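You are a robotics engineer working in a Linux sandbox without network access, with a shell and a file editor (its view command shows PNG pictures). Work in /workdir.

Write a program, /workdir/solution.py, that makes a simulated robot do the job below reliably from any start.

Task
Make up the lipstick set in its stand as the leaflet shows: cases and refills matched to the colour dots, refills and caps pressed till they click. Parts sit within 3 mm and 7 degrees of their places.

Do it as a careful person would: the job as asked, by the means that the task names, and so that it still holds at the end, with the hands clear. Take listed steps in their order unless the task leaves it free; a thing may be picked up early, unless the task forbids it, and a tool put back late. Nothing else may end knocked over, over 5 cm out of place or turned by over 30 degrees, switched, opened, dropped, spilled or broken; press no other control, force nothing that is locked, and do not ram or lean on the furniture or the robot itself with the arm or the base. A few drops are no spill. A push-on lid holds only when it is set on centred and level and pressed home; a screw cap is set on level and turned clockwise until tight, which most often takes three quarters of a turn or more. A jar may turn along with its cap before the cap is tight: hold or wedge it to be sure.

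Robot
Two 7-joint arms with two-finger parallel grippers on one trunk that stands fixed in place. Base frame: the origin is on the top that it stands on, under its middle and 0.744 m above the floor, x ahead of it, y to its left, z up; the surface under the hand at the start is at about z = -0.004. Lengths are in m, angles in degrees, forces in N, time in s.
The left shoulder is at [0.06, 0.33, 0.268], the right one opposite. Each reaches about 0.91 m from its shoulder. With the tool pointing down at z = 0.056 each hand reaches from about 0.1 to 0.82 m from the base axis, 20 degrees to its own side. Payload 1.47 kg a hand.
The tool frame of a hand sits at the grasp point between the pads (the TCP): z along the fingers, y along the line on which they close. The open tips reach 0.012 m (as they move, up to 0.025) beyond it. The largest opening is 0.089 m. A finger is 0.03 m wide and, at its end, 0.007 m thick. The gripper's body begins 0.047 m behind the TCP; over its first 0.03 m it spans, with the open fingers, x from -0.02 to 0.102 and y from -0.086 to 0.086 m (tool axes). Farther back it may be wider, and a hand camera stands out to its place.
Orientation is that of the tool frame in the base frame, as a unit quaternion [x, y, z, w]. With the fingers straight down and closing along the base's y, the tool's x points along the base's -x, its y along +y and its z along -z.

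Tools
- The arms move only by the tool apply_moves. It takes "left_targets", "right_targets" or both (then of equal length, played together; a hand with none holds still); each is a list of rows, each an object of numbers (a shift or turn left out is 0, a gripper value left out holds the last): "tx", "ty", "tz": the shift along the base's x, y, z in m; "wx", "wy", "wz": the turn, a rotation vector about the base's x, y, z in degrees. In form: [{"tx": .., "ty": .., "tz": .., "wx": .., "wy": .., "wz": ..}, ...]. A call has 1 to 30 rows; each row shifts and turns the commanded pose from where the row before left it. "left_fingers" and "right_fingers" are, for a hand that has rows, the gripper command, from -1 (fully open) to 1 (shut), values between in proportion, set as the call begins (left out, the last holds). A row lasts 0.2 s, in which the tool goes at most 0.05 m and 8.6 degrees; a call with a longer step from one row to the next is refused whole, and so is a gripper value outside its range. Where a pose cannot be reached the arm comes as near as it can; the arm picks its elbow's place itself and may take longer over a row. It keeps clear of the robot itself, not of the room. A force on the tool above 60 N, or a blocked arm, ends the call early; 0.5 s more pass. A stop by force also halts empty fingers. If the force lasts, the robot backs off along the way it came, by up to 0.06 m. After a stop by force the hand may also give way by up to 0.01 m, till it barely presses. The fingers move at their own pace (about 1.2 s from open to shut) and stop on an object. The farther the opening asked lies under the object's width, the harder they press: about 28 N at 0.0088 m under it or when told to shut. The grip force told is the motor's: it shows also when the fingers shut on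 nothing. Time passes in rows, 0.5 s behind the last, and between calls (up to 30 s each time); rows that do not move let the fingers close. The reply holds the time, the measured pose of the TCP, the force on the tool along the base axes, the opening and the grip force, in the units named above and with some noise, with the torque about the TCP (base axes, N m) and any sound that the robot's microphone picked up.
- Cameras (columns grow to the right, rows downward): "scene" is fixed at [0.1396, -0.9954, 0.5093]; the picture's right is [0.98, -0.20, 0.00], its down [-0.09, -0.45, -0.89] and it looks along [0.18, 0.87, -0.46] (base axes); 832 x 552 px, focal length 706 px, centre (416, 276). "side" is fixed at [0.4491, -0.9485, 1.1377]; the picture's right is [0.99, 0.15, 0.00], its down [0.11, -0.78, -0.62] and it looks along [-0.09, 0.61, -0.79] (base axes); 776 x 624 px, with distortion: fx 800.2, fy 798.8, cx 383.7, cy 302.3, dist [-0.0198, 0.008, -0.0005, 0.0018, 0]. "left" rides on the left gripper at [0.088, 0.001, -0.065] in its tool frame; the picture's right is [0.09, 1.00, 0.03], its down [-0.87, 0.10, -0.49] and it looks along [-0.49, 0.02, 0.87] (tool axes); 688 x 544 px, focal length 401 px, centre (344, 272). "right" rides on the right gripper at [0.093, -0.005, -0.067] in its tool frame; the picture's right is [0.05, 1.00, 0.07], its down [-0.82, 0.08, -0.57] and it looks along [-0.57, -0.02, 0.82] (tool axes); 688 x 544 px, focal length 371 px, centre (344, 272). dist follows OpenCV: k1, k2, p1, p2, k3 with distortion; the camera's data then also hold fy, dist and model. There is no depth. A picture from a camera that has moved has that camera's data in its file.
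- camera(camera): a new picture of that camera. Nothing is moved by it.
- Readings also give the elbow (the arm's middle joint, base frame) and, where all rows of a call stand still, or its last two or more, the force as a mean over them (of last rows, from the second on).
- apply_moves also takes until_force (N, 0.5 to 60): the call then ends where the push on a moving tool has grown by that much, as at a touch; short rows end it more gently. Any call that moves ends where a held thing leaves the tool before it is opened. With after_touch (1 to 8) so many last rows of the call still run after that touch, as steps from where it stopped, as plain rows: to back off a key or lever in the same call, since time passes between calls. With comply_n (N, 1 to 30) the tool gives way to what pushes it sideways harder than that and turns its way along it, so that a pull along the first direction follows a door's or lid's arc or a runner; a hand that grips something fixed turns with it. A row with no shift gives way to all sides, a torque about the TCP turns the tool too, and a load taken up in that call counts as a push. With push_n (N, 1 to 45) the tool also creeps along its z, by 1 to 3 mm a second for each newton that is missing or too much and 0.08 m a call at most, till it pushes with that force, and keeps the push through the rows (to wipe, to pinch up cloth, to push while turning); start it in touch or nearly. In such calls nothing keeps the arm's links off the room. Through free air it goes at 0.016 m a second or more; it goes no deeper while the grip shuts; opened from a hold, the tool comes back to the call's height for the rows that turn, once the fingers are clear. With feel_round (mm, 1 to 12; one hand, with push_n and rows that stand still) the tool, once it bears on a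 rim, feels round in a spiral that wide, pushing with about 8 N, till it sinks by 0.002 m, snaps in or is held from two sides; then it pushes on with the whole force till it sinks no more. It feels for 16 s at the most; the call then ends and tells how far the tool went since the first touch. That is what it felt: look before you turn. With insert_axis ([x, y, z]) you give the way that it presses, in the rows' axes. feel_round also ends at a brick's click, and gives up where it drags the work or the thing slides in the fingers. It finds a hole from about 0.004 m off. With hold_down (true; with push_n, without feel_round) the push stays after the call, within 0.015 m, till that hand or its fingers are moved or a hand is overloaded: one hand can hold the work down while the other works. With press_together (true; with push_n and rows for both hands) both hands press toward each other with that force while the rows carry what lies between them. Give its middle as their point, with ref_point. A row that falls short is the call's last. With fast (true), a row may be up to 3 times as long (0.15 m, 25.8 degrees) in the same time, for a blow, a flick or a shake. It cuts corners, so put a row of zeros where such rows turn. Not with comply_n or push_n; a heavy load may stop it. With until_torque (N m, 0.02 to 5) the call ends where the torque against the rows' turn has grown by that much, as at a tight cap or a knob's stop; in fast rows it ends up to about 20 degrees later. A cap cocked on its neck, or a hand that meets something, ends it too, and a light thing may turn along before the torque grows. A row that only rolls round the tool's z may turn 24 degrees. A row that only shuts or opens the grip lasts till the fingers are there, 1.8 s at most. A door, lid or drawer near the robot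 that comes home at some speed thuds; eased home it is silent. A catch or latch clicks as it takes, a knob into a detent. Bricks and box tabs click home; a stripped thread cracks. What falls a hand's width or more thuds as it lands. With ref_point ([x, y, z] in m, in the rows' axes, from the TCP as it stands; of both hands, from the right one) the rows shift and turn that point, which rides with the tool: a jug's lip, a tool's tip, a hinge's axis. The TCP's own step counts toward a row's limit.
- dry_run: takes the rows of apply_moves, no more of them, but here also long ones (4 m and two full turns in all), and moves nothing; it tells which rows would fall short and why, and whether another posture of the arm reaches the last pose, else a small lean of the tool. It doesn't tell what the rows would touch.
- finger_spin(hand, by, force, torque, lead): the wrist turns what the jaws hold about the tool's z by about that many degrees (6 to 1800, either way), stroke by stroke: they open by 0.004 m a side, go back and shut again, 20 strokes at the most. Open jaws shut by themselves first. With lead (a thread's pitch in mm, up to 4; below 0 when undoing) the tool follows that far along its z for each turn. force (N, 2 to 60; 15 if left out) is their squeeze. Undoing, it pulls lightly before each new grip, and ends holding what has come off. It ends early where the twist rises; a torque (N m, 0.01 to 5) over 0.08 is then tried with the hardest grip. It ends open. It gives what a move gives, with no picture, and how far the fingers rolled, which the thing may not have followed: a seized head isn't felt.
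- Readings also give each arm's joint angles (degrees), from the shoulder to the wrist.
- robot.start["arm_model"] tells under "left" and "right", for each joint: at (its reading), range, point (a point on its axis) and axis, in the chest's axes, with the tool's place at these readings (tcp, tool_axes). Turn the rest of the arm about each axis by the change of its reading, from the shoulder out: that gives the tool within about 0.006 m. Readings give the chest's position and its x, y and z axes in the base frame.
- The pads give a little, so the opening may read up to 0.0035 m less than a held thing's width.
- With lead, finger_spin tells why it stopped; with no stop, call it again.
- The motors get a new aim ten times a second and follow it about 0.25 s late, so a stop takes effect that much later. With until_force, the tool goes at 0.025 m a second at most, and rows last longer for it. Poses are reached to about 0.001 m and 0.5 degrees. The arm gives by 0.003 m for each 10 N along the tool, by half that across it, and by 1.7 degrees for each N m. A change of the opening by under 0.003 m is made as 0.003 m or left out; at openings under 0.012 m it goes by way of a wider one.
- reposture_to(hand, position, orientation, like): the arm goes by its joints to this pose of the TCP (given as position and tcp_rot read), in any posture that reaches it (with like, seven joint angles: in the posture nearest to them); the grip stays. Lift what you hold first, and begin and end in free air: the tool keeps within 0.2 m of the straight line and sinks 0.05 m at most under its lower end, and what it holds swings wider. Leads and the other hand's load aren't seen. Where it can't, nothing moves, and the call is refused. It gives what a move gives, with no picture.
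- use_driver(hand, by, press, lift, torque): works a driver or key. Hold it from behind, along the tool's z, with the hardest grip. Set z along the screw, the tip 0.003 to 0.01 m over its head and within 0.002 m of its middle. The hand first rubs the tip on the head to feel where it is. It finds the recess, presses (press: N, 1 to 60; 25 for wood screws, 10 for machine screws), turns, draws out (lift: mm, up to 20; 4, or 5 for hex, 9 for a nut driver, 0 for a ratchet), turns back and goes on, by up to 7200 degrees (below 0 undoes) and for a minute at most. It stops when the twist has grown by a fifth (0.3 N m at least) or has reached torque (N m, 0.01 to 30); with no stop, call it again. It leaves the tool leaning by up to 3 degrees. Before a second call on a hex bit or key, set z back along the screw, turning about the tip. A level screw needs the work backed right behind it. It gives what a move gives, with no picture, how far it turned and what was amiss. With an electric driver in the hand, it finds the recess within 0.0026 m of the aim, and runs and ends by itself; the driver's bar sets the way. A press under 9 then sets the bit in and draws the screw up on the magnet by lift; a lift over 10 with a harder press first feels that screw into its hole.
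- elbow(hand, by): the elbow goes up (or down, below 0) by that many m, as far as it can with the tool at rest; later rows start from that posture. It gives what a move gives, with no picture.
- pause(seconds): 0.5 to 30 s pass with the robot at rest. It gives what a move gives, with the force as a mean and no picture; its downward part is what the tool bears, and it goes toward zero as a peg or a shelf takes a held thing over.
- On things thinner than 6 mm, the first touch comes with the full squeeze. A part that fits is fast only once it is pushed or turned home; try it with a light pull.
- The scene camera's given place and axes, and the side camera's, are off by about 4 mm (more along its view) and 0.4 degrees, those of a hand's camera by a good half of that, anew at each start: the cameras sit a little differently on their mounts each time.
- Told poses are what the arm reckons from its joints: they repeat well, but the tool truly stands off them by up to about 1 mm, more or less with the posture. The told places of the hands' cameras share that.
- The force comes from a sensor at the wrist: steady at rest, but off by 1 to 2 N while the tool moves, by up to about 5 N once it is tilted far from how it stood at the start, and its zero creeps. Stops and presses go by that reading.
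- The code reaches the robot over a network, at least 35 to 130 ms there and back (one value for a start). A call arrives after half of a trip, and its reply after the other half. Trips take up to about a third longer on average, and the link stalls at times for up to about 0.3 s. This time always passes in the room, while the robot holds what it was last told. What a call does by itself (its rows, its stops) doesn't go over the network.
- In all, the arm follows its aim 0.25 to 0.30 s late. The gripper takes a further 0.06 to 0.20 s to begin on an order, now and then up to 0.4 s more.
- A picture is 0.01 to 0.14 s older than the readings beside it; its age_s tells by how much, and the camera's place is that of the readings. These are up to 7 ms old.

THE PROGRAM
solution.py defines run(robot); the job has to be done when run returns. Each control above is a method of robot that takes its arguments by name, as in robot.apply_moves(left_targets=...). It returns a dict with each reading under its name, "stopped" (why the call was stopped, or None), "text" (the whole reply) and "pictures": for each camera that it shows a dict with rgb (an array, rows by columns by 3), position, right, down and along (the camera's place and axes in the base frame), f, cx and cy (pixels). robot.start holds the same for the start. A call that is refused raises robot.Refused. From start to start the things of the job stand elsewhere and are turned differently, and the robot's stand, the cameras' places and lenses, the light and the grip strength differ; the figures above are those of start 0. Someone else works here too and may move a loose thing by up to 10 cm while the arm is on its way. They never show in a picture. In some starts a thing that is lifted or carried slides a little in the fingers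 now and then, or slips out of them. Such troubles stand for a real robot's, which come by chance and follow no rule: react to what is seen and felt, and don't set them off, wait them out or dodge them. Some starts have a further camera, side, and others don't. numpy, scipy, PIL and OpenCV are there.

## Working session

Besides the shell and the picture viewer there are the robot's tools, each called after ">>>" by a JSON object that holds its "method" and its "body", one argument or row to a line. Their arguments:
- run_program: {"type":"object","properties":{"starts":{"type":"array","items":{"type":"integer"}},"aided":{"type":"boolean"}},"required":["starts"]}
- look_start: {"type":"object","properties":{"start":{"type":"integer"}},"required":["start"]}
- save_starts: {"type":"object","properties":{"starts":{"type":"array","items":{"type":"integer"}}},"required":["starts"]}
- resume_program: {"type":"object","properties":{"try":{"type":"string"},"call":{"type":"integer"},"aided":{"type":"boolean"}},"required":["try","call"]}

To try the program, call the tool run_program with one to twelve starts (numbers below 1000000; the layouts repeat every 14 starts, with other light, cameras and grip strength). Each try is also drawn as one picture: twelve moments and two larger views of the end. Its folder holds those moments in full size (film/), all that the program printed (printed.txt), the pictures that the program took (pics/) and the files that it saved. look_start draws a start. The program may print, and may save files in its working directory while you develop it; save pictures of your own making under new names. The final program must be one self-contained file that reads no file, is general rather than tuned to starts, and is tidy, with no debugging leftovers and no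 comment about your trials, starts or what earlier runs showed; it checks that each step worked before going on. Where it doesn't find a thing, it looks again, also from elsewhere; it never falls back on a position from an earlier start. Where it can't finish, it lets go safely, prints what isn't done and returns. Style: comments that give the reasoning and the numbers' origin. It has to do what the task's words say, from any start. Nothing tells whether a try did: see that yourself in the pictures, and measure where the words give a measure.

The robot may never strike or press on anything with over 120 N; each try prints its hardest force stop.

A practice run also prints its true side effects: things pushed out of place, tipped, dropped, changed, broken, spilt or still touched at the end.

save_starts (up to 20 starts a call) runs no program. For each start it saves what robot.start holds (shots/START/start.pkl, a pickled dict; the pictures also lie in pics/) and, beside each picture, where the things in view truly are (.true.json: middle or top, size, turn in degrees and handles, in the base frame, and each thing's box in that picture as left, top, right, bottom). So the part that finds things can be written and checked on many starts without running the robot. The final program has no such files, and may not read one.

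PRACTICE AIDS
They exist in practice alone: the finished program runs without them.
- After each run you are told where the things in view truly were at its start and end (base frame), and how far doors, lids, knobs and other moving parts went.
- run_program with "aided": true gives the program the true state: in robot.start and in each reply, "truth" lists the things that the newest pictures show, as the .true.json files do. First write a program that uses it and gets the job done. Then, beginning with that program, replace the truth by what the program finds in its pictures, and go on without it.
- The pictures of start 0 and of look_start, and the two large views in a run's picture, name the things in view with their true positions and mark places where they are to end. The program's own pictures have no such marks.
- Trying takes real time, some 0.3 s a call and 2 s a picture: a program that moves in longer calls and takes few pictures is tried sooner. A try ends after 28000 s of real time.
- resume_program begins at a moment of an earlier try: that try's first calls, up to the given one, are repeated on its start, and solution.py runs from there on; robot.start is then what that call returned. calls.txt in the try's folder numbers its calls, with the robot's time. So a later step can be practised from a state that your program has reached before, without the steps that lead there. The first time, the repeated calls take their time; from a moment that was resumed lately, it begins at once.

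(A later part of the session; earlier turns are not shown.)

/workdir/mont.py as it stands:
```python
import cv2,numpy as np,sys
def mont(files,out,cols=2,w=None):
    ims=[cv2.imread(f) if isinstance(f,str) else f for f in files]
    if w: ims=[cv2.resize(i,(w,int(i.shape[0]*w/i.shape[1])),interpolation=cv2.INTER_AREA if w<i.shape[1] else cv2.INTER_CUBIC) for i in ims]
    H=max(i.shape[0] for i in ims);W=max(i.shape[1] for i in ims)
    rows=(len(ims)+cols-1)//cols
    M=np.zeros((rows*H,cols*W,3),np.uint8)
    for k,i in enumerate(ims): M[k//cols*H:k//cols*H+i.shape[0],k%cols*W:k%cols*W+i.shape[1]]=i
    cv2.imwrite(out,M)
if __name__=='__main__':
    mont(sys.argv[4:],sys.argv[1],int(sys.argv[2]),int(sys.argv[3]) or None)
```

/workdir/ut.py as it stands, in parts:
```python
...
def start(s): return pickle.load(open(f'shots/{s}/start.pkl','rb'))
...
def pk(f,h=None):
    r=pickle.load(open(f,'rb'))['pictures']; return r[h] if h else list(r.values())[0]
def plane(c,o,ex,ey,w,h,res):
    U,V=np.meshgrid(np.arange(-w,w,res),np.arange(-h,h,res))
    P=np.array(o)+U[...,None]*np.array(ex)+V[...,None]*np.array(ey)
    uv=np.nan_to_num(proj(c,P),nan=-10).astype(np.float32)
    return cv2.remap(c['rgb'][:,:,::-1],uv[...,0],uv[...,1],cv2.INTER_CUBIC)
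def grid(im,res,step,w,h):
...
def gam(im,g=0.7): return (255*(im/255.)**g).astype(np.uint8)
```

View /workdir/v/a.png

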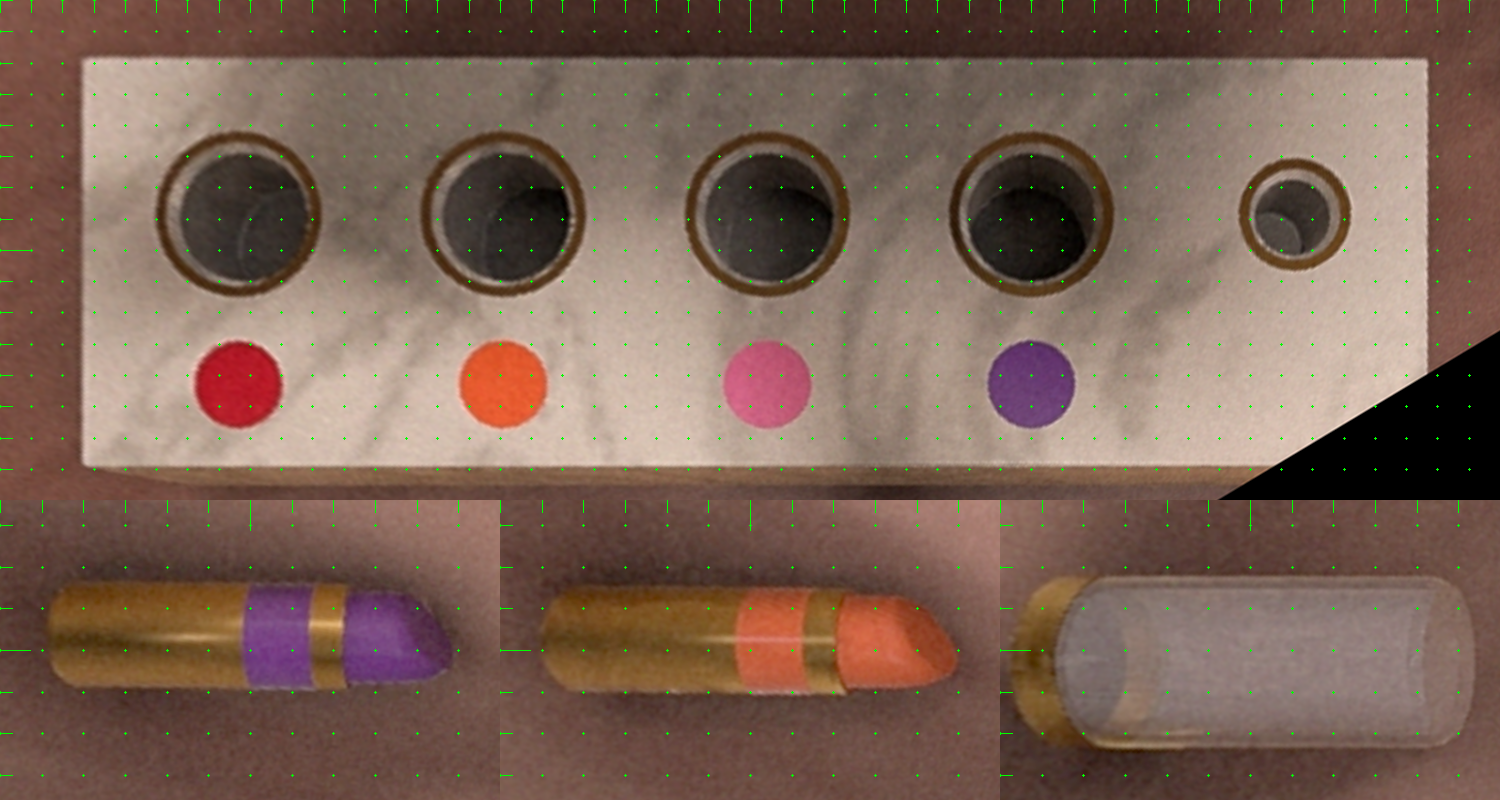

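```bash
cd /workdir; cut -c1-900 runs/004_start0/printed.txt | head -10 | sed "s/'truth.*//"
```

```text
{'stopped': None, 'text': 'every row is in reach', 'every row is in reach': '', 
{'stopped': None, 'text': "right hand would fall short: row 1 (row 1: the arm would meet the robot's body; short by 0.105 m and 0.0 degrees; no clear posture reaches the last pose from here)", 'right hand would fall short': "row 1 (row 1: the arm would meet the robot's body; short by 0.105 m and 0.0 degrees; no clear posture reaches the last pose from here)", 
{'stopped': None, 'text': "right hand would fall short: row 1 (row 1: the arm would meet the robot's body; short by 0.081 m and 0.0 degrees; no clear posture reaches the last pose from here)", 'right hand would fall short': "row 1 (row 1: the arm would meet the robot's body; short by 0.081 m and 0.0 degrees; no clear posture reaches the last pose from here)", 
{'stopped': None, 'text': 'right hand would fall short: row 1 (row 1: the arm would meet the other arm; short by 0.084 m and 0.0 degrees; no clear posture reaches the last pose from here; it does with the tool turned by [30.0, 0.0, 0.0] degrees about the base axes)', 'right hand would fall short': 'row 1 (row 1: the arm would meet the other arm; short by 0.084 m and 0.0 degrees; no clear posture reaches the last pose from here; it does with the tool turned by [30.0, 0.0, 0.0] degrees about the base axes)', 
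RP [0.41, -0.485, 0.15] [59.7, -51.1, -74.3, 137.9, -52.6, 70.7, -163.4] -> [59.5, -49.7, -74.6, 137.8, -51.6, 70.0, -163.7] [0.4097, -0.4849, 0.1491] 2.3 None 0.89 []
RP [0.3, -0.145, 0.12] [62.9, -25.4, -26.9, 158.5, -15.3, 45.5, -130.8] -> [62.3, -25.3, -26.0, 158.6, -15.2, 45.6, -130.7] [0.3, -0.1445, 0.1191] 4.2 None 0.9 []
RP [0.3, -0.145, 0.12] [10, -25.4, 26.9, 158.5, 15.3, 45.5, -150.8] -> [14.7, -25.2, 24.2, 158.6, 14.3, 45.6, -153.5] [0.2997, -0.1449, 0.1199] 6.0 None 0.9 []
RP [0.3, -0.145, 0.12] [10, -25.4, 26.9, 158.5, 15.3, 45.5, 30] -> [12.3, -25.7, 26.7, 158.6, 15.8, 45.7, 25.7] [0.3001, -0.145, 0.1198] 10.4 None 2.2 []
RP [0.3, -0.145, 0.12] [10, -25.4, 26.9, 158.5, 15.3, 45.5, 120] -> [11.6, -25.8, 27.5, 158.6, 16.1, 45.8, 115.4] [0.3, -0.1451, 0.1198] 13.0 None 1.2 []
RP [0.3, -0.145, 0.12] [10, -25.4, 26.9, 158.5, 15.3, 45.5, -150.8] -> [15.4, -25.1, 23.4, 158.7, 13.8, 45.4, -152.9] [0.2999, -0.1452, 0.1196] 19.1 None 3.04 []
```

```bash
cd /workdir; cat > z.py <<'E'
from ut import *
from scipy.spatial.transform import Rotation as Rot
np.set_printoptions(precision=4,suppress=True,linewidth=150)
for h in ('left','right'):
  A=[]
  for s in range(28):
    m=start(s)['arm_model'][h]
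    R=np.eye(3);t=np.zeros(3);out=[]
    for i in range(7):
        p=np.array(m['point'][i]);a=np.array(m['axis'][i])
        out.append(np.r_[R@p+t,R@a])
        Q=Rot.from_rotvec(-np.radians(m['at'][i])*a/np.linalg.norm(a)).as_matrix()
        t=R@(p-Q@p)+t;R=R@Q
    T=R@np.array(m['tool_axes']).T
    out.append(np.r_[R@m['tcp']+t,T[:,0]]);out.append(np.r_[T[:,1],T[:,2]])
    A.append(out)
  print(np.mean(A,0),np.std(A,0).max())
print([start(s)['chest position'] for s in range(5)])
for s in range(14): print(s,start(s)['left_joint angles'],start(s)['right_joint angles'])
E
python3 z.py; python3 mont.py v/a.png 3 620 shots/{3,5,6,10,11,13}/pics/000_side.png
```

```text
[[ 0.06    0.33    0.      0.      0.     -1.    ]
 [ 0.06    0.33    0.     -0.      1.      0.    ]
 [ 0.06    0.33    0.293   0.     -0.     -1.    ]
 [ 0.1125  0.33    0.293   0.      1.      0.    ]
 [ 0.035   0.33    0.6355 -0.      0.     -1.    ]
 [ 0.035   0.33    0.6355  0.      1.      0.    ]
 [-0.041   0.33    0.7325  0.      0.     -1.    ]
 [-0.041   0.33    0.8823 -1.      0.      0.    ]
 [-0.     -1.     -0.     -0.     -0.      1.    ]] 0.00010067804843367515
[[ 0.06   -0.33    0.      0.      0.      1.    ]
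 [ 0.06   -0.33    0.      0.      1.      0.    ]
 [ 0.06   -0.33    0.293  -0.     -0.      1.    ]
 [ 0.1125 -0.33    0.293   0.      1.      0.    ]
 [ 0.035  -0.33    0.6355 -0.     -0.      1.    ]
 [ 0.035  -0.33    0.6355  0.      1.      0.    ]
 [-0.041  -0.33    0.7325  0.      0.      1.    ]
 [-0.041  -0.33    0.8823 -1.      0.     -0.    ]
 [-0.     -1.      0.      0.      0.      1.    ]] 0.00014796314155180555
[[0.0, -0.0001, 0.2681], [0.0, 0.0001, 0.2681], [-0.0, -0.0, 0.268], [-0.0001, -0.0001, 0.2681], [0.0002, 0.0, 0.268]]
0 [51.1, -19.9, -13.9, 117.6, -4.7, 81.8, -141.4] [61.2, -32.6, -24.3, 126.1, -12.9, 84.3, -138.3]
1 [-51.0, -24.3, 11.9, 121.1, 5.0, 82.8, 139.2] [44.5, 4.5, 4.8, 102.0, -0.4, 73.5, -130.6]
2 [-33.9, -15.7, 11.4, 123.4, 3.2, 72.1, 156.1] [39.9, 3.5, 8.8, 102.8, -0.5, 73.9, -131.1]
3 [-88.5, -14.9, -0.3, 123.6, -0.1, 71.3, 91.2] [27.1, 9.2, 13.7, 98.6, -2.3, 72.5, -138.7]
4 [71.9, -28.8, -44.4, 129.7, -20.6, 72.8, -142.3] [66.9, -14.5, -38.2, 124.1, -9.6, 67.7, -146.7]
5 [-46.3, -39.3, 28.6, 126.3, 17.7, 89.6, 156.4] [36.0, -9.4, 3.9, 117.4, 0.7, 72.0, -140.4]
6 [26.8, -12.3, -15.9, 125.8, -3.8, 66.1, -167.2] [58.5, -24.1, -20.8, 120.0, -8.3, 82.8, -139.3]
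7 [13.6, 10.4, 18.6, 85.5, -3.3, 84.7, -147.8] [-56.1, -35.3, 37.1, 130.8, 20.8, 79.2, 151.8]
8 [57.2, -27.6, -20.6, 122.9, -9.4, 83.3, -140.1] [90.2, -36.4, -58.7, 117.7, -30.6, 84.2, -139.3]
9 [-87.4, -14.7, -1.2, 125.0, -0.3, 69.7, 91.5] [62.3, -34.6, -50.1, 128.4, -26.8, 77.2, -155.8]
10 [48.0, -12.7, -20.2, 117.7, -4.7, 74.3, -150.8] [112.4, -49.5, -79.0, 110.1, -48.5, 85.0, -135.3]
11 [-51.3, -18.7, 28.0, 114.4, 8.7, 82.4, 154.4] [45.4, 5.4, 4.7, 98.0, -0.4, 76.5, -129.9]
12 [75.3, -22.3, -47.6, 130.1, -17.7, 66.5, -142.8] [88.4, -39.3, -57.3, 120.8, -32.4, 84.2, -138.2]
13 [51.3, -17.5, -25.7, 124.7, -8.1, 71.5, -150.8] [64.3, -30.7, -38.6, 130.0, -19.2, 75.7, -145.2]
```

View /workdir/v/a.png

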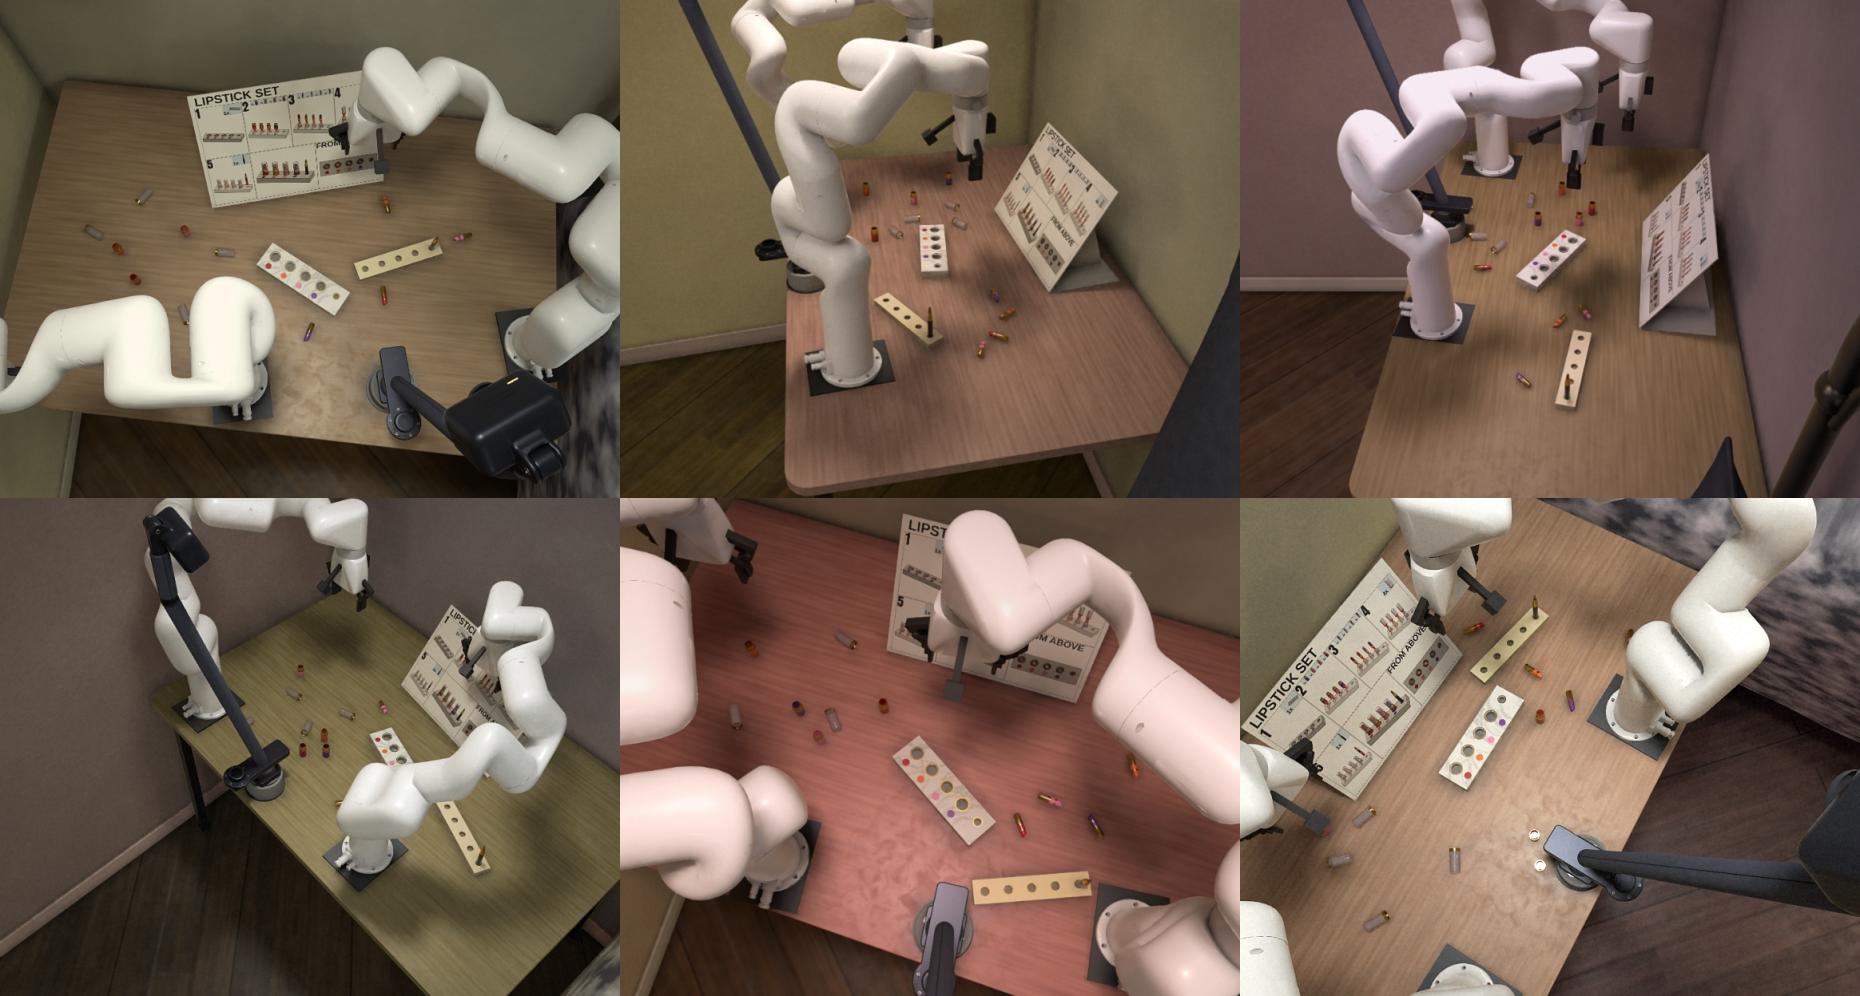

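```bash
cd /workdir; cat > hull.py <<'E'
from ut import *
from scipy.spatial.transform import Rotation as Rot
import os
PT=np.array([[0,0,0],[0,0,0],[0,0,.293],[.0525,0,.293],[-.025,0,.6355],[-.025,0,.6355],[-.101,0,.7325]])
def frames(h,q):
    sg=-1 if h=='left' else 1
    R=np.eye(3);t=np.array([.06,-.33*sg,.268]);out=[(R,t)]
    for i in range(7):
        a=np.array([0,0,sg] if i%2==0 else [0,1,0])
        Q=Rot.from_rotvec(np.radians(q[i])*a).as_matrix();t=R@(PT[i]-Q@PT[i])+t;R=R@Q;out.append((R,t))
    return out
CAPS=[(0,(0,0,-.25),(0,0,-.1),.052),
(1,(0,0,-.08),(0,-.03,0),.052),(1,(0,-.04,0),(0,0.07,0),.052),
(2,(0,.075,0),(0,.075,.12),.048),(2,(0,.07,.125),(0,0,.125),.048),(2,(0,0,.125),(0,0,.22),.048),
(3,(0,0,.23),(.0525,-.03,.293),.048),(3,(.0525,-.035,.293),(.0525,.06,.293),.048),
(4,(.0525,.065,.293),(-.025,.06,.39),.043),(4,(-.025,.05,.39),(-.025,0,.40),.045),(4,(-.025,0,.40),(-.025,0,.5),.043),
(5,(-.025,0.01,.51),(-.025,.065,.57),.035),(5,(-.025,.065,.57),(-.025,.065,.6355),.035),(5,(-.025,.05,.6355),(-.025,-.02,.6355),.043),
(6,(-.025,0,.6355),(-.101,0,.65),.043),(6,(-.101,0,.65),(-.101,0,.73),.043),
]
TOOL=[((0,0,-.15),(0,0,-.09),.04),((0.035,0,-.12),(.09,0,-.075),.01),((.097,0,-.078),(.097,0,-.078),.018),((-.055,0,-.12),(-.055,0,-.10),.02)]
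POLE=[((-.0,0,.02),(-0.0,0,.05),.05),((-.09,0,.115),(.06,0,.115),.022),((-.02,0,.13),(-.19,0,.65),.02),((-.19,0,.65),(-.17,0,.84),.02),((-.14,0,.82),(-.14,0,.82),.06)]
def draw(st,cam):
    c=st['pictures'][cam]; im=c['rgb'][:,:,::-1].copy()
    L=[]
    for h in ('left','right'):
        F=frames(h,st[h+'_joint angles'])
        for k,a,b,r in CAPS: L.append((F[k][0]@a+F[k][1],F[k][0]@b+F[k][1],r))
        R=Rot.from_quat(st[h+'_tcp_rot']).as_matrix();p=np.array(st[h+'_position'])
        for a,b,r in TOOL: L.append((R@a+p,R@b+p,r))
    L+=[(np.array(a),np.array(b),r) for a,b,r in POLE]
    H,W=im.shape[:2]; u,v=np.meshgrid(np.arange(W),np.arange(H))
    d=((u-c['cx'])/c['f'])[...,None]*c['right']+((v-c['cy'])/c['f'])[...,None]*c['down']+c['along']; d/=np.linalg.norm(d,axis=2,keepdims=True); d=d.astype(np.float32)
    m=np.zeros((H,W),np.uint8)
    for a,b,r in L:
        for t in np.linspace(0,1,int(np.linalg.norm(b-a)/r*2)+2):
            P=a+(b-a)*t-c['position']
            if P@P>r*r*2: m[d@P.astype(np.float32)>np.sqrt(P@P-r*r)]=1
    cv2.drawContours(im,cv2.findContours(m,cv2.RETR_LIST,cv2.CHAIN_APPROX_NONE)[0],-1,(0,255,0),1)
    return im
if __name__=='__main__':
    mont([draw(start(s),c) for s,c in ((3,'side'),(5,'side'),(13,'scene'),(1,'scene'),(13,'side'),(6,'side'))],'v/a.png',3,660)
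E
python3 hull.py
```

```text
(no output)
```

View /workdir/v/a.png

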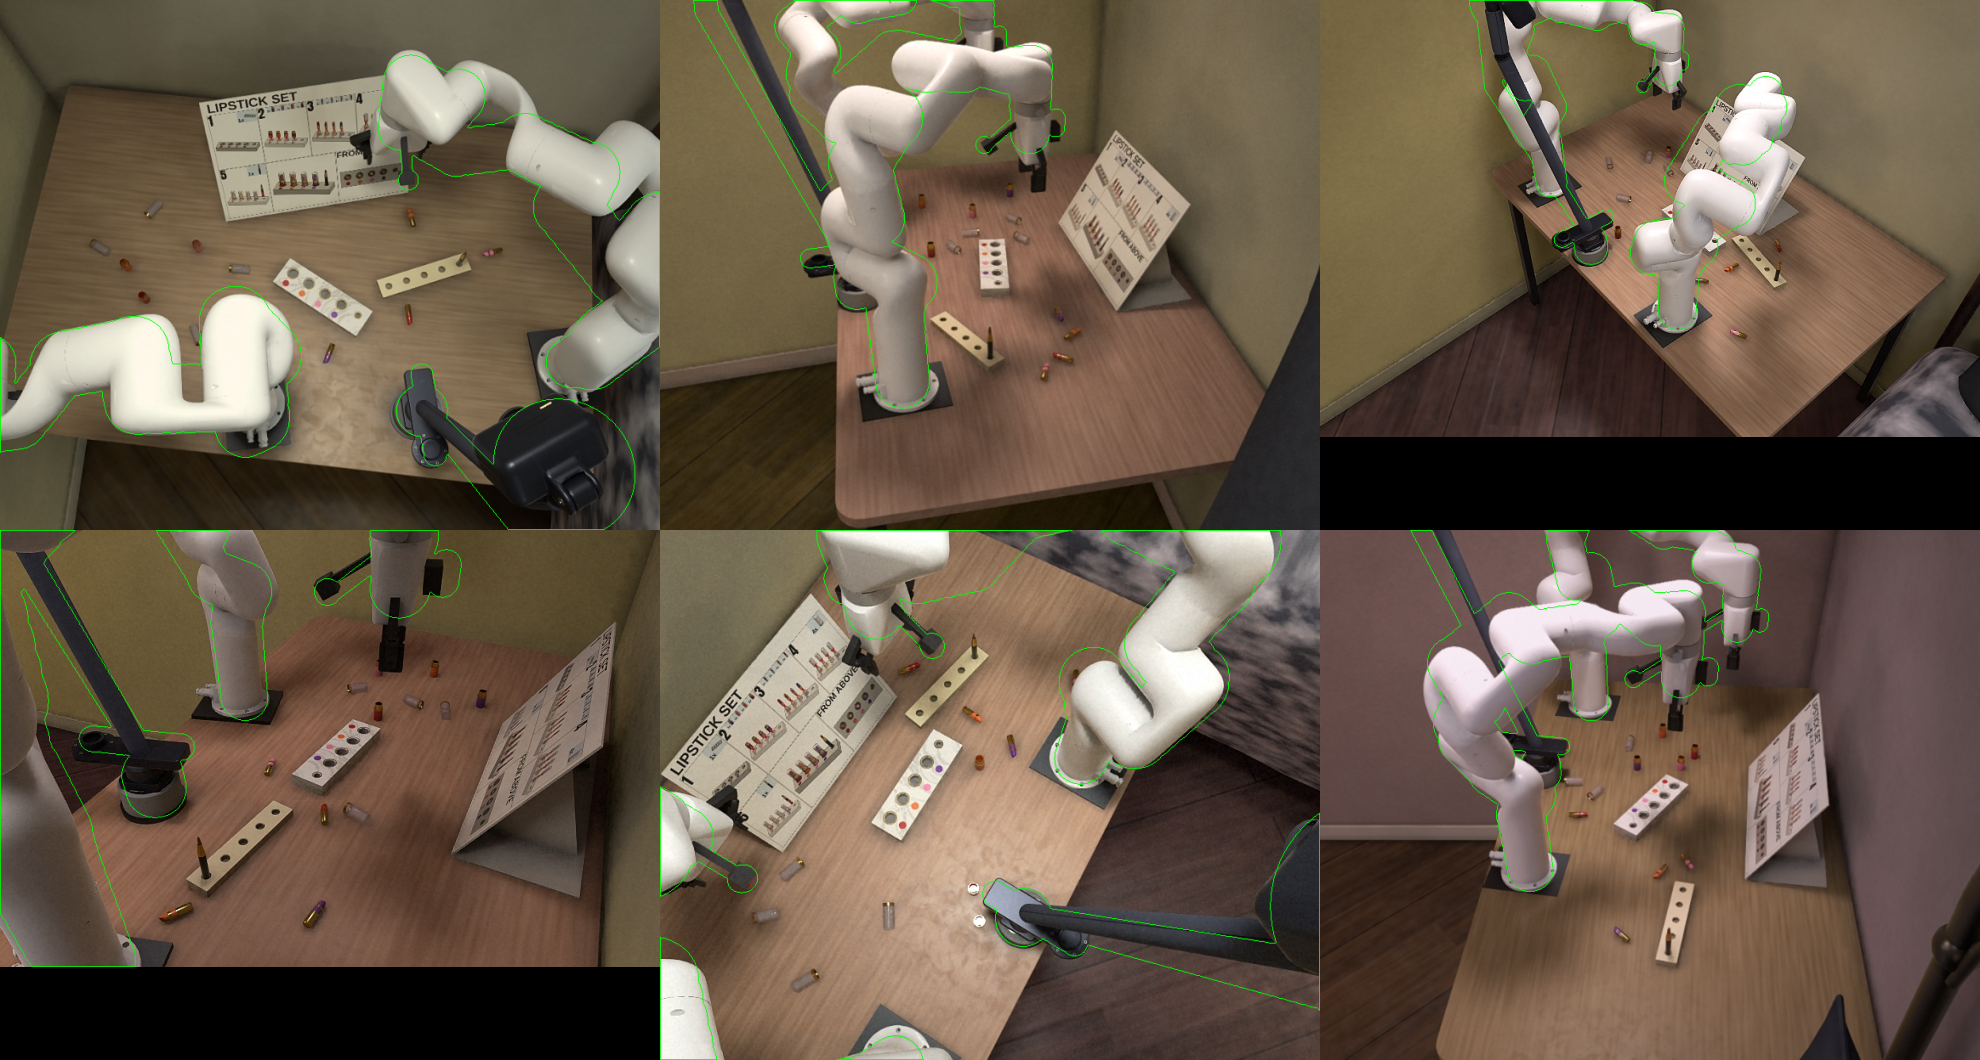

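```bash
cd /workdir; python3 - <<'E'
s=open('hull.py').read()
a=s.index('CAPS=');b=s.index('def draw')
s=s[:a]+'''CAPS=[(0,(0,0,-.25),(0,0,-.1),.05),
(1,(0,0,-.08),(0,-.015,0),.05),(1,(0,-.015,0),(0,0.075,0),.052),
(2,(0,.08,0),(0,.08,.125),.045),(2,(0,.07,.125),(0,0,.125),.048),(2,(0,0,.125),(0,0,.22),.048),
(3,(0,0,.22),(.0525,.015,.293),.048),(3,(.0525,.02,.293),(.0525,-.065,.293),.048),
(4,(.0525,-.075,.293),(-.025,-.075,.39),.04),(4,(-.025,-.06,.39),(-.025,0,.39),.045),(4,(-.025,0,.40),(-.025,0,.49),.045),
(5,(-.025,-0.01,.5),(-.025,-.07,.56),.033),(5,(-.025,-.07,.56),(-.025,-.07,.6355),.033),(5,(-.025,-.055,.6355),(-.025,.01,.6355),.043),
(6,(-.025,0,.6355),(-.101,0,.64),.043),(6,(-.101,0,.63),(-.101,0,.73),.043),
]
TOOL=[((0,0,-.15),(0,0,-.09),.038),((0.035,0,-.125),(.09,0,-.075),.01),((.097,0,-.078),(.097,0,-.078),.018),((-.045,0,-.13),(-.045,0,-.10),.018)]
POLE=[((-.01,0,.0),(-0.01,0,.05),.052),((-.09,0,.105),(.055,0,.105),.024),((-.02,0,.13),(-.155,0,.65),.02),((-.155,0,.65),(-.16,0,.82),.02),((-.13,0,.81),(-.13,0,.81),.055)]
'''+s[b:]
s=s.replace("for k,a,b,r in CAPS: L.append((F[k][0]@a+F[k][1],F[k][0]@b+F[k][1],r))","M=np.array([1,-1 if h=='left' else 1,1])\n        for k,a,b,r in CAPS: L.append((F[k][0]@(M*a)+F[k][1],F[k][0]@(M*b)+F[k][1],r))")
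open('hull.py','w').write(s)
E
python3 hull.py
```

```text
(no output)
```

View /workdir/v/a.png

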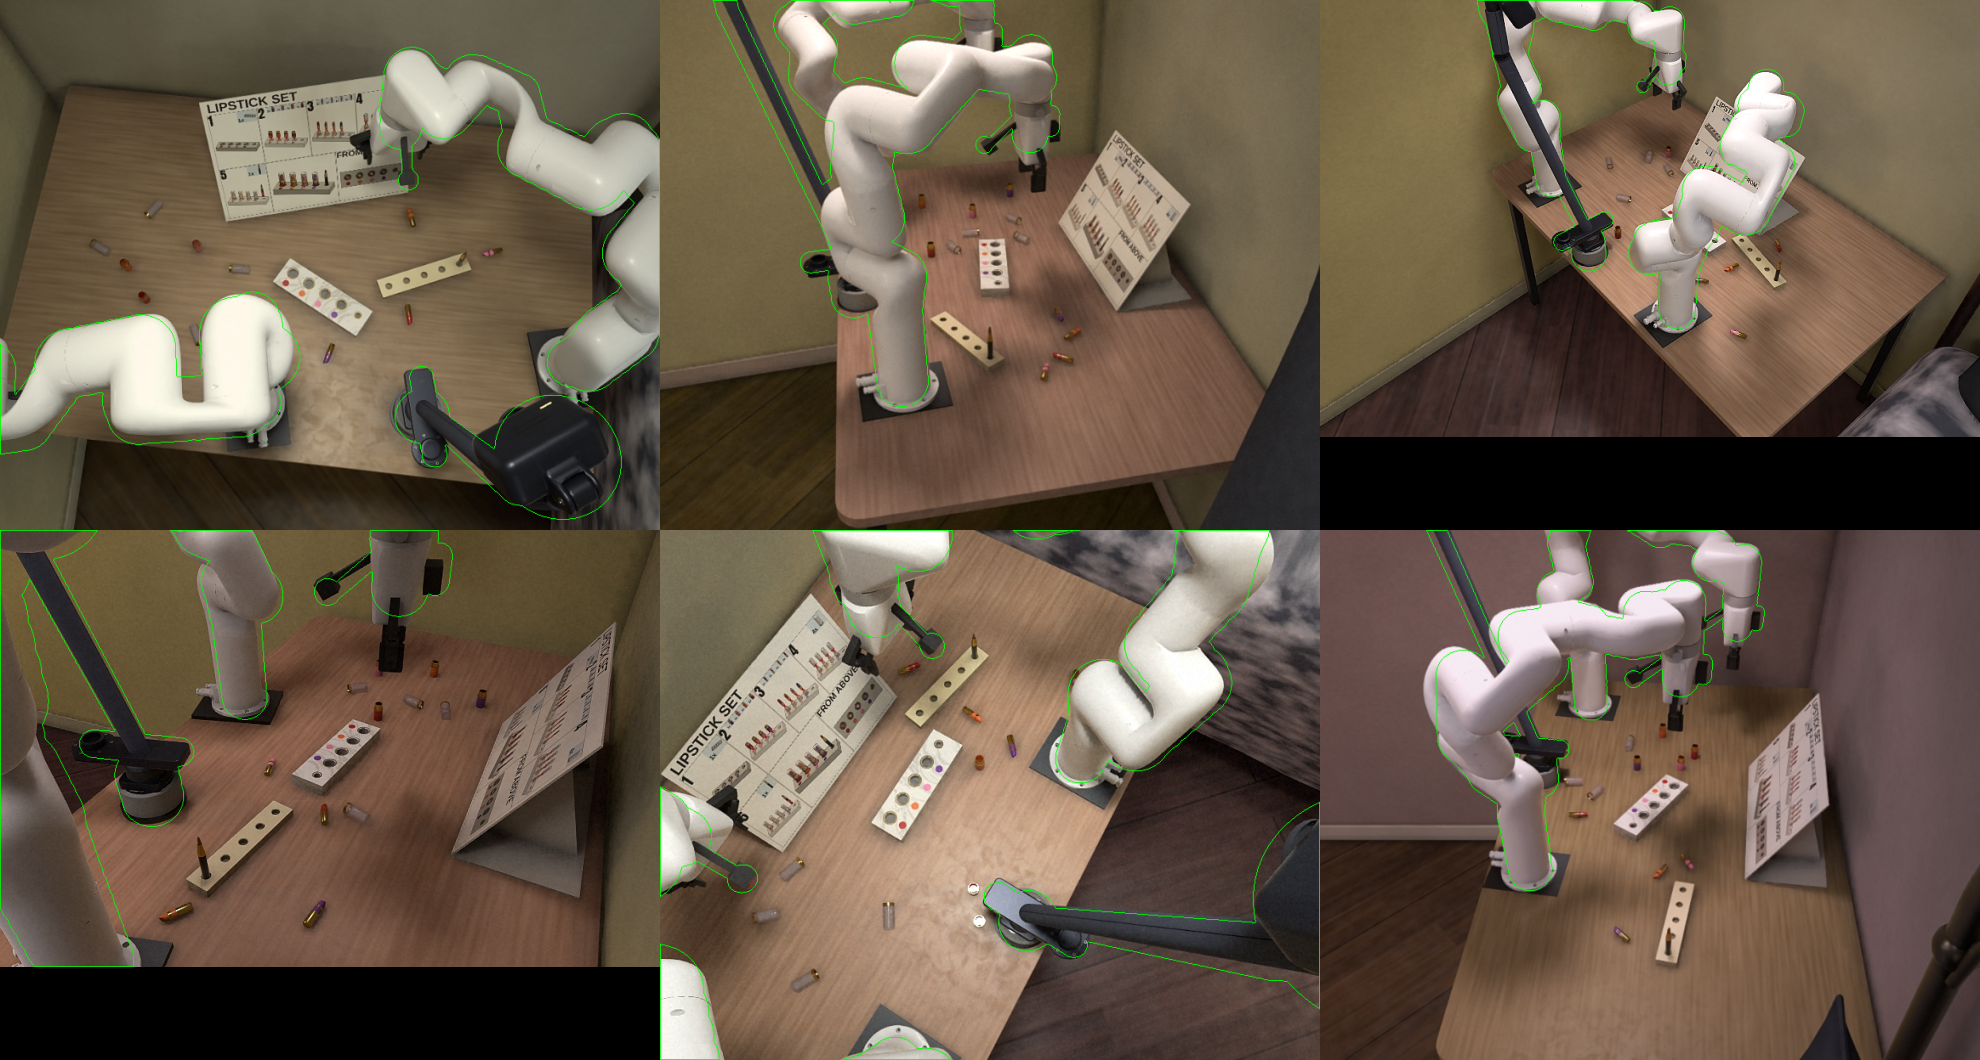

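```bash
cd /workdir; mkdir -p src; cat > kin0.py <<'E'
import numpy as np, cv2, pickle, time
from scipy.spatial.transform import Rotation
SHOULDER = np.array([0.06, -0.33, 0.268])
JOINT_POINTS = np.array([[0, 0, 0], [0, 0, 0], [0, 0, .293], [.0525, 0, .293], [-.025, 0, .6355], [-.025, 0, .6355], [-.101, 0, .7325]])
TCP_ZERO = np.array([-.101, 0, .8823]); TOOL_ZERO = np.diag([-1., -1, 1])
LIMITS = np.radians([[-175, 175], [-116, 118], [-175, 175], [-3, 181], [-175, 175], [-95, 178], [-175, 175]])
MIRROR = {'right': np.array([1., 1, 1]), 'left': np.array([1., -1, 1])}
def turn(axis, angle):
    angle = np.asarray(angle, float)
    i, j = (axis + 1) % 3, (axis + 2) % 3
    R = np.zeros(angle.shape + (3, 3)); R[..., axis, axis] = 1
    R[..., i, i] = R[..., j, j] = np.cos(angle); R[..., j, i] = np.sin(angle); R[..., i, j] = -R[..., j, i]
    return R
def link_frames(q):
    R = np.broadcast_to(np.eye(3), q.shape[:-1] + (3, 3)); t = np.broadcast_to(SHOULDER, q.shape[:-1] + (3,))
    frames = [(R, t)]
    for i, point in enumerate(JOINT_POINTS):
        R_next = R @ turn(2 - i % 2, q[..., i]); t = t + R @ point - R_next @ point; R = R_next
        frames.append((R, t))
    return frames
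def tool_pose(hand, q):
    R, t = link_frames(q)[7]; m = MIRROR[hand]
    return (R @ TCP_ZERO + t) * m, R @ TOOL_ZERO * np.outer(m, m)
def postures(hand, p, R, q7=np.radians(np.arange(-168, 169, 6.))):
    m = MIRROR[hand]
    R6 = (R * np.outer(m, m)) @ TOOL_ZERO @ turn(2, -q7)
    wrist = p * m - SHOULDER + R6 @ (JOINT_POINTS[5] - TCP_ZERO)
    upper, fore = JOINT_POINTS[3], JOINT_POINTS[4] - JOINT_POINTS[3]
    a, b = np.linalg.norm(upper), np.linalg.norm(fore)
    out = []
    with np.errstate(invalid='ignore'):
        q4 = np.arccos(upper @ fore / a / b) + np.arccos(((wrist ** 2).sum(-1) - a * a - b * b) / (2 * a * b))
        s4 = -turn(1, -q4) @ upper - fore
        s6 = -np.einsum('...ji,...j->...i', R6, wrist)
        for flip in (1, -1):
            q6 = flip * np.arccos(s4[..., 2] / np.hypot(s6[..., 0], s6[..., 2])) - np.arctan2(s6[..., 0], s6[..., 2])
            q5 = np.arctan2(0, s4[..., 0]) - np.arctan2(s6[..., 1], np.cos(q6) * s6[..., 0] + np.sin(q6) * s6[..., 2])
            R3 = R6 @ turn(1, -q6) @ turn(2, -q5) @ turn(1, -q4)
            for s in (1, -1):
                out.append(np.stack([np.arctan2(s * R3[..., 1, 2], s * R3[..., 0, 2]), s * np.arccos(R3[..., 2, 2]), np.arctan2(s * R3[..., 2, 1], -s * R3[..., 2, 0]), q4, q5, q6, q7 + 0 * q6], -1))
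        q = np.concatenate(out); mid = LIMITS.mean(1)
        q = (q - mid + np.pi) % (2 * np.pi) - np.pi + mid
        return q[((q > LIMITS[:, 0] + .05) & (q < LIMITS[:, 1] - .05)).all(-1)]
E
cat > base1.py <<'E'
Rot=Rotation
DOWN=np.diag([-1.,1,-1])
def rz(a): return turn(2,np.radians(a))
def ry(a): return turn(1,np.radians(a))
def rx(a): return turn(0,np.radians(a))
def u2(a): return np.array([np.cos(np.radians(a)),np.sin(np.radians(a)),0])
Z=np.array([0,0,1.])
np.set_printoptions(precision=4,suppress=True,linewidth=170)
class B:
    def __init__(s,robot):
        s.r=robot; s.st=robot.start; s.cmd={h:s.pose(h) for h in MIRROR}
    def pose(s,h): return np.array(s.st[h+'_position']),Rot.from_quat(s.st[h+'_tcp_rot']).as_matrix()
    def say(s,h,tag):
        p1,R1=s.pose(h);p,R=s.cmd[h]; st=s.st
        print(tag,h[0],p1,'err',np.round((p1-p)*1000,1),round(np.linalg.norm(Rot.from_matrix(R@R1.T).as_rotvec(degrees=True)),1),'F',st[h+'_contact_force'],'w',st[h+'_grip_width'],st[h+'_gripper_force'],[l for l in st['text'].split('\n') if not l.startswith(('left_','right_','chest','clock','left joints','right joints','stops so','hardest'))] or '')
    def rp(s,h,p,R,like=None):
        p=np.array(p,float); Q=postures(h,p,R); q0=np.radians(s.st[h+'_joint angles'] if like is None else like)
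        q=Q[np.argmin(((Q-q0)**2).sum(1)+Q[:,2]**2)]
        s.st=s.r.reposture_to(hand=h,position=p.tolist(),orientation=Rot.from_matrix(R).as_quat().tolist(),like=np.degrees(q).tolist())
        s.cmd[h]=(p,R); print('rp',np.degrees(q).round(0),np.round(s.st[h+'_joint angles']-np.degrees(q),0),s.st['stopped'] or ''); s.cmd[h]=s.pose(h)
    def go(s,h,p,R=None,v=0.03,w=8,f=None,still=0,say=False,**kw):
        p0,R0=s.cmd[h]; R=R0 if R is None else R; p=np.array(p,float); d=p-p0; rv=Rot.from_matrix(R@R0.T).as_rotvec(degrees=True)
        n=int(max(1,np.ceil(np.linalg.norm(d)/v),np.ceil(np.linalg.norm(rv)/w)))
        row=dict(zip(('tx','ty','tz','wx','wy','wz'),map(float,np.r_[d,rv]/n)))
        if f is not None: kw[h+'_fingers']=1-2*f/0.089
        s.st=s.r.apply_moves(**{h+'_targets':[row]*n+[{}]*still},**kw); s.cmd[h]=(p,R)
        if say or s.st['stopped']: s.say(h,say or 'go')
        if s.st['stopped']: s.cmd[h]=s.pose(h)
    def by(s,h,d,**kw): s.go(h,s.cmd[h][0]+d,**kw)
    def grip(s,h,f): s.go(h,s.cmd[h][0],f=f,still=2,say='grip')
    def pic(s,c,name):
        r=s.r.camera(camera=c); r['st']={k:v for k,v in s.st.items() if k!='pictures'}; pickle.dump(r,open(name+'.pkl','wb')); return r
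E
cat kin0.py base1.py > solution.py; cat >> solution.py <<'E'
def run(robot):
    b=B(robot)
    b.rp('right',[0.36,0.0,0.25],rz(90)@DOWN)
    b.rp('left',[0.36,0.09,0.28],rz(-90)@ry(-55)@DOWN)
    for k,f in enumerate((0.089,0.05,0.032,0.02,0.0125,0.0)):
        b.grip('right',f); b.pic('left',f'fa{k}'); b.pic('right',f'fr{k}')
    b.grip('right',0.02)
    b.rp('right',[0.36,0.0,0.25],DOWN); b.pic('left','fb')
    b.rp('right',[0.36,-0.08,0.2],DOWN); b.pic('left','fc')
    b.rp('right',[0.36,-0.08,0.2],rz(90)@DOWN); b.pic('left','fd')
E
```

```text
(no output)
```

>>> {"method": "run_program", "body": {
  "starts": [3]
}}

```text
start 3: the program ran to its end; ended at 26 s after 27 calls; force stops 0; side effects: none; picture: runs/005_start3/film.png
truly, at the start (base frame, m): lipstick case middle [0.313, 0.546, 0.011], turned 172.0 degrees; lipstick case middle [0.392, 0.582, 0.011], turned 121.0 degrees; lipstick case middle [0.417, 0.424, 0.011], turned -98.0 degrees; lipstick case middle [0.221, 0.389, 0.011], turned -97.0 degrees; lip brush middle [0.309, -0.144, 0.041], turned -23.0 degrees; lipstick refill middle [0.21, -0.017, -0.002], turned 179.0 degrees; clear lipstick cap middle [0.522, 0.517, 0.002], turned -45.0 degrees; lipstick refill middle [0.434, -0.058, -0.002], turned 6.0 degrees; clear lipstick cap middle [0.356, 0.336, 0.002], turned -102.0 degrees; lipstick refill middle [0.33, -0.225, -0.002], turned 100.0 degrees; clear lipstick cap middle [0.443, 0.639, 0.002], turned -127.0 degrees; lipstick refill middle [0.146, 0.164, -0.002], turned 152.0 degrees; clear lipstick cap middle [0.22, 0.44, 0.002], turned 16.0 degrees; lipstick leaflet middle [0.581, 0.153, 0.124], turned -87.0 degrees; refill holder middle [0.293, -0.063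, -0.001], turned -79.0 degrees; lipstick stand middle [0.269, 0.164, 0.003], turned -131.0 degrees
truly, at the end (base frame, m): lipstick case middle [0.313, 0.546, 0.011], turned 172.0 degrees; lipstick case middle [0.392, 0.582, 0.011], turned 121.0 degrees; lipstick case middle [0.417, 0.424, 0.011], turned -98.0 degrees; lipstick case middle [0.221, 0.389, 0.011], turned -97.0 degrees; lip brush middle [0.309, -0.144, 0.041], turned -23.0 degrees; lipstick refill middle [0.21, -0.017, -0.002], turned 179.0 degrees; clear lipstick cap middle [0.522, 0.517, 0.002], turned -45.0 degrees; lipstick refill middle [0.434, -0.058, -0.002], turned 6.0 degrees; clear lipstick cap middle [0.356, 0.336, 0.002], turned -102.0 degrees; lipstick refill middle [0.33, -0.225, -0.002], turned 100.0 degrees; clear lipstick cap middle [0.443, 0.639, 0.002], turned -127.0 degrees; lipstick refill middle [0.146, 0.164, -0.002], turned 152.0 degrees; clear lipstick cap middle [0.22, 0.44, 0.002], turned 16.0 degrees; refill holder middle [0.293, -0.063, -0.001], turned -79.0 degrees; lipstick stand middle [0.269, 0.164, 0.003], turned -131.0 degrees; lipstick leaflet middle [0.581, 0.153, 0.124], turned -87.0 degrees
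rp [ 168.  -94.  -52.  111.  -79.  127. -168.] [-3.  4. -3.  0.  3. -5. -1.] 
rp [-12. -32.  20. 149.  70.  74.  66.] [-1. -0.  1.  0.  0.  0. -0.] 
grip r [ 0.3599 -0.0003  0.2502] err [0.  0.1 0.5] 0.1 F [0.0, 0.0, 0.2] w 0.0887 0.1 
grip r [ 0.3599 -0.0003  0.2501] err [0.  0.1 0.4] 0.1 F [0.0, -0.1, 0.1] w 0.05 0.1 
grip r [ 0.3599 -0.0003  0.2501] err [0.  0.1 0.4] 0.1 F [0.1, -0.2, 0.2] w 0.032 0.0 
grip r [ 0.36   -0.0003  0.2501] err [0.1 0.1 0.4] 0.1 F [-0.1, -0.2, 0.3] w 0.02 0.0 
grip r [ 0.36   -0.0003  0.25  ] err [0.1 0.1 0.3] 0.1 F [0.0, -0.2, 0.2] w 0.012 0.1 
grip r [ 0.36   -0.0003  0.25  ] err [0.1 0.1 0.3] 0.1 F [0.1, -0.3, 0.5] w 0.0 22.6 
grip r [ 0.36   -0.0003  0.2499] err [0.1 0.1 0.2] 0.1 F [-0.2, -0.2, 0.2] w 0.02 0.0 
rp [168. -94. -52. 111. -79. 127. -78.] [-4.  5. -4.  0.  4. -5. -1.] 
rp [145. -92. -60. 128. -72. 115. -84.] [-3.  5. -2.  0.  2. -5. -1.] 
rp [  77.   20.  -48.  103. -164.  -64.  -66.] [-1. -0.  2.  0. -1.  0.  1.]
```

```bash
cd /workdir; cat >> ut.py <<'E'
from scipy.spatial.transform import Rotation as Rot
def pst(f,h):
    st=pickle.load(open(f,'rb'))['st']; return np.array(st[h+'_position']),Rot.from_quat(st[h+'_tcp_rot']).as_matrix()
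E
python3 -c "
from ut import *
d='runs/005_start3/'
ims=[]
for n,ax in (('fa0',1),('fa2',1),('fa4',1),('fb',0),('fc',0),('fd',1)):
    p,R=pst(d+n+'.pkl','right'); c=pk(d+n+'.pkl'); print(n,R.T@(c['position']-p))
    ims.append(grid(gam(plane(c,p-R[:,2]*0.06,R[:,ax],R[:,2],0.1,0.1,0.00033),0.55),0.00033,0.01,0.1,0.1))
mont(ims,'v/a.png',3)
"
```

```text
fa0 [-0.19700919  0.00453826  0.00328546]
fa2 [-0.19700933  0.0045384   0.00318547]
fa4 [-0.19700975  0.00463854  0.00308561]
fb [0.00549419 0.19709361 0.00190581]
fc [ 0.00596314  0.27709286 -0.04807742]
fd [-0.27731638  0.00621756 -0.04760059]
```

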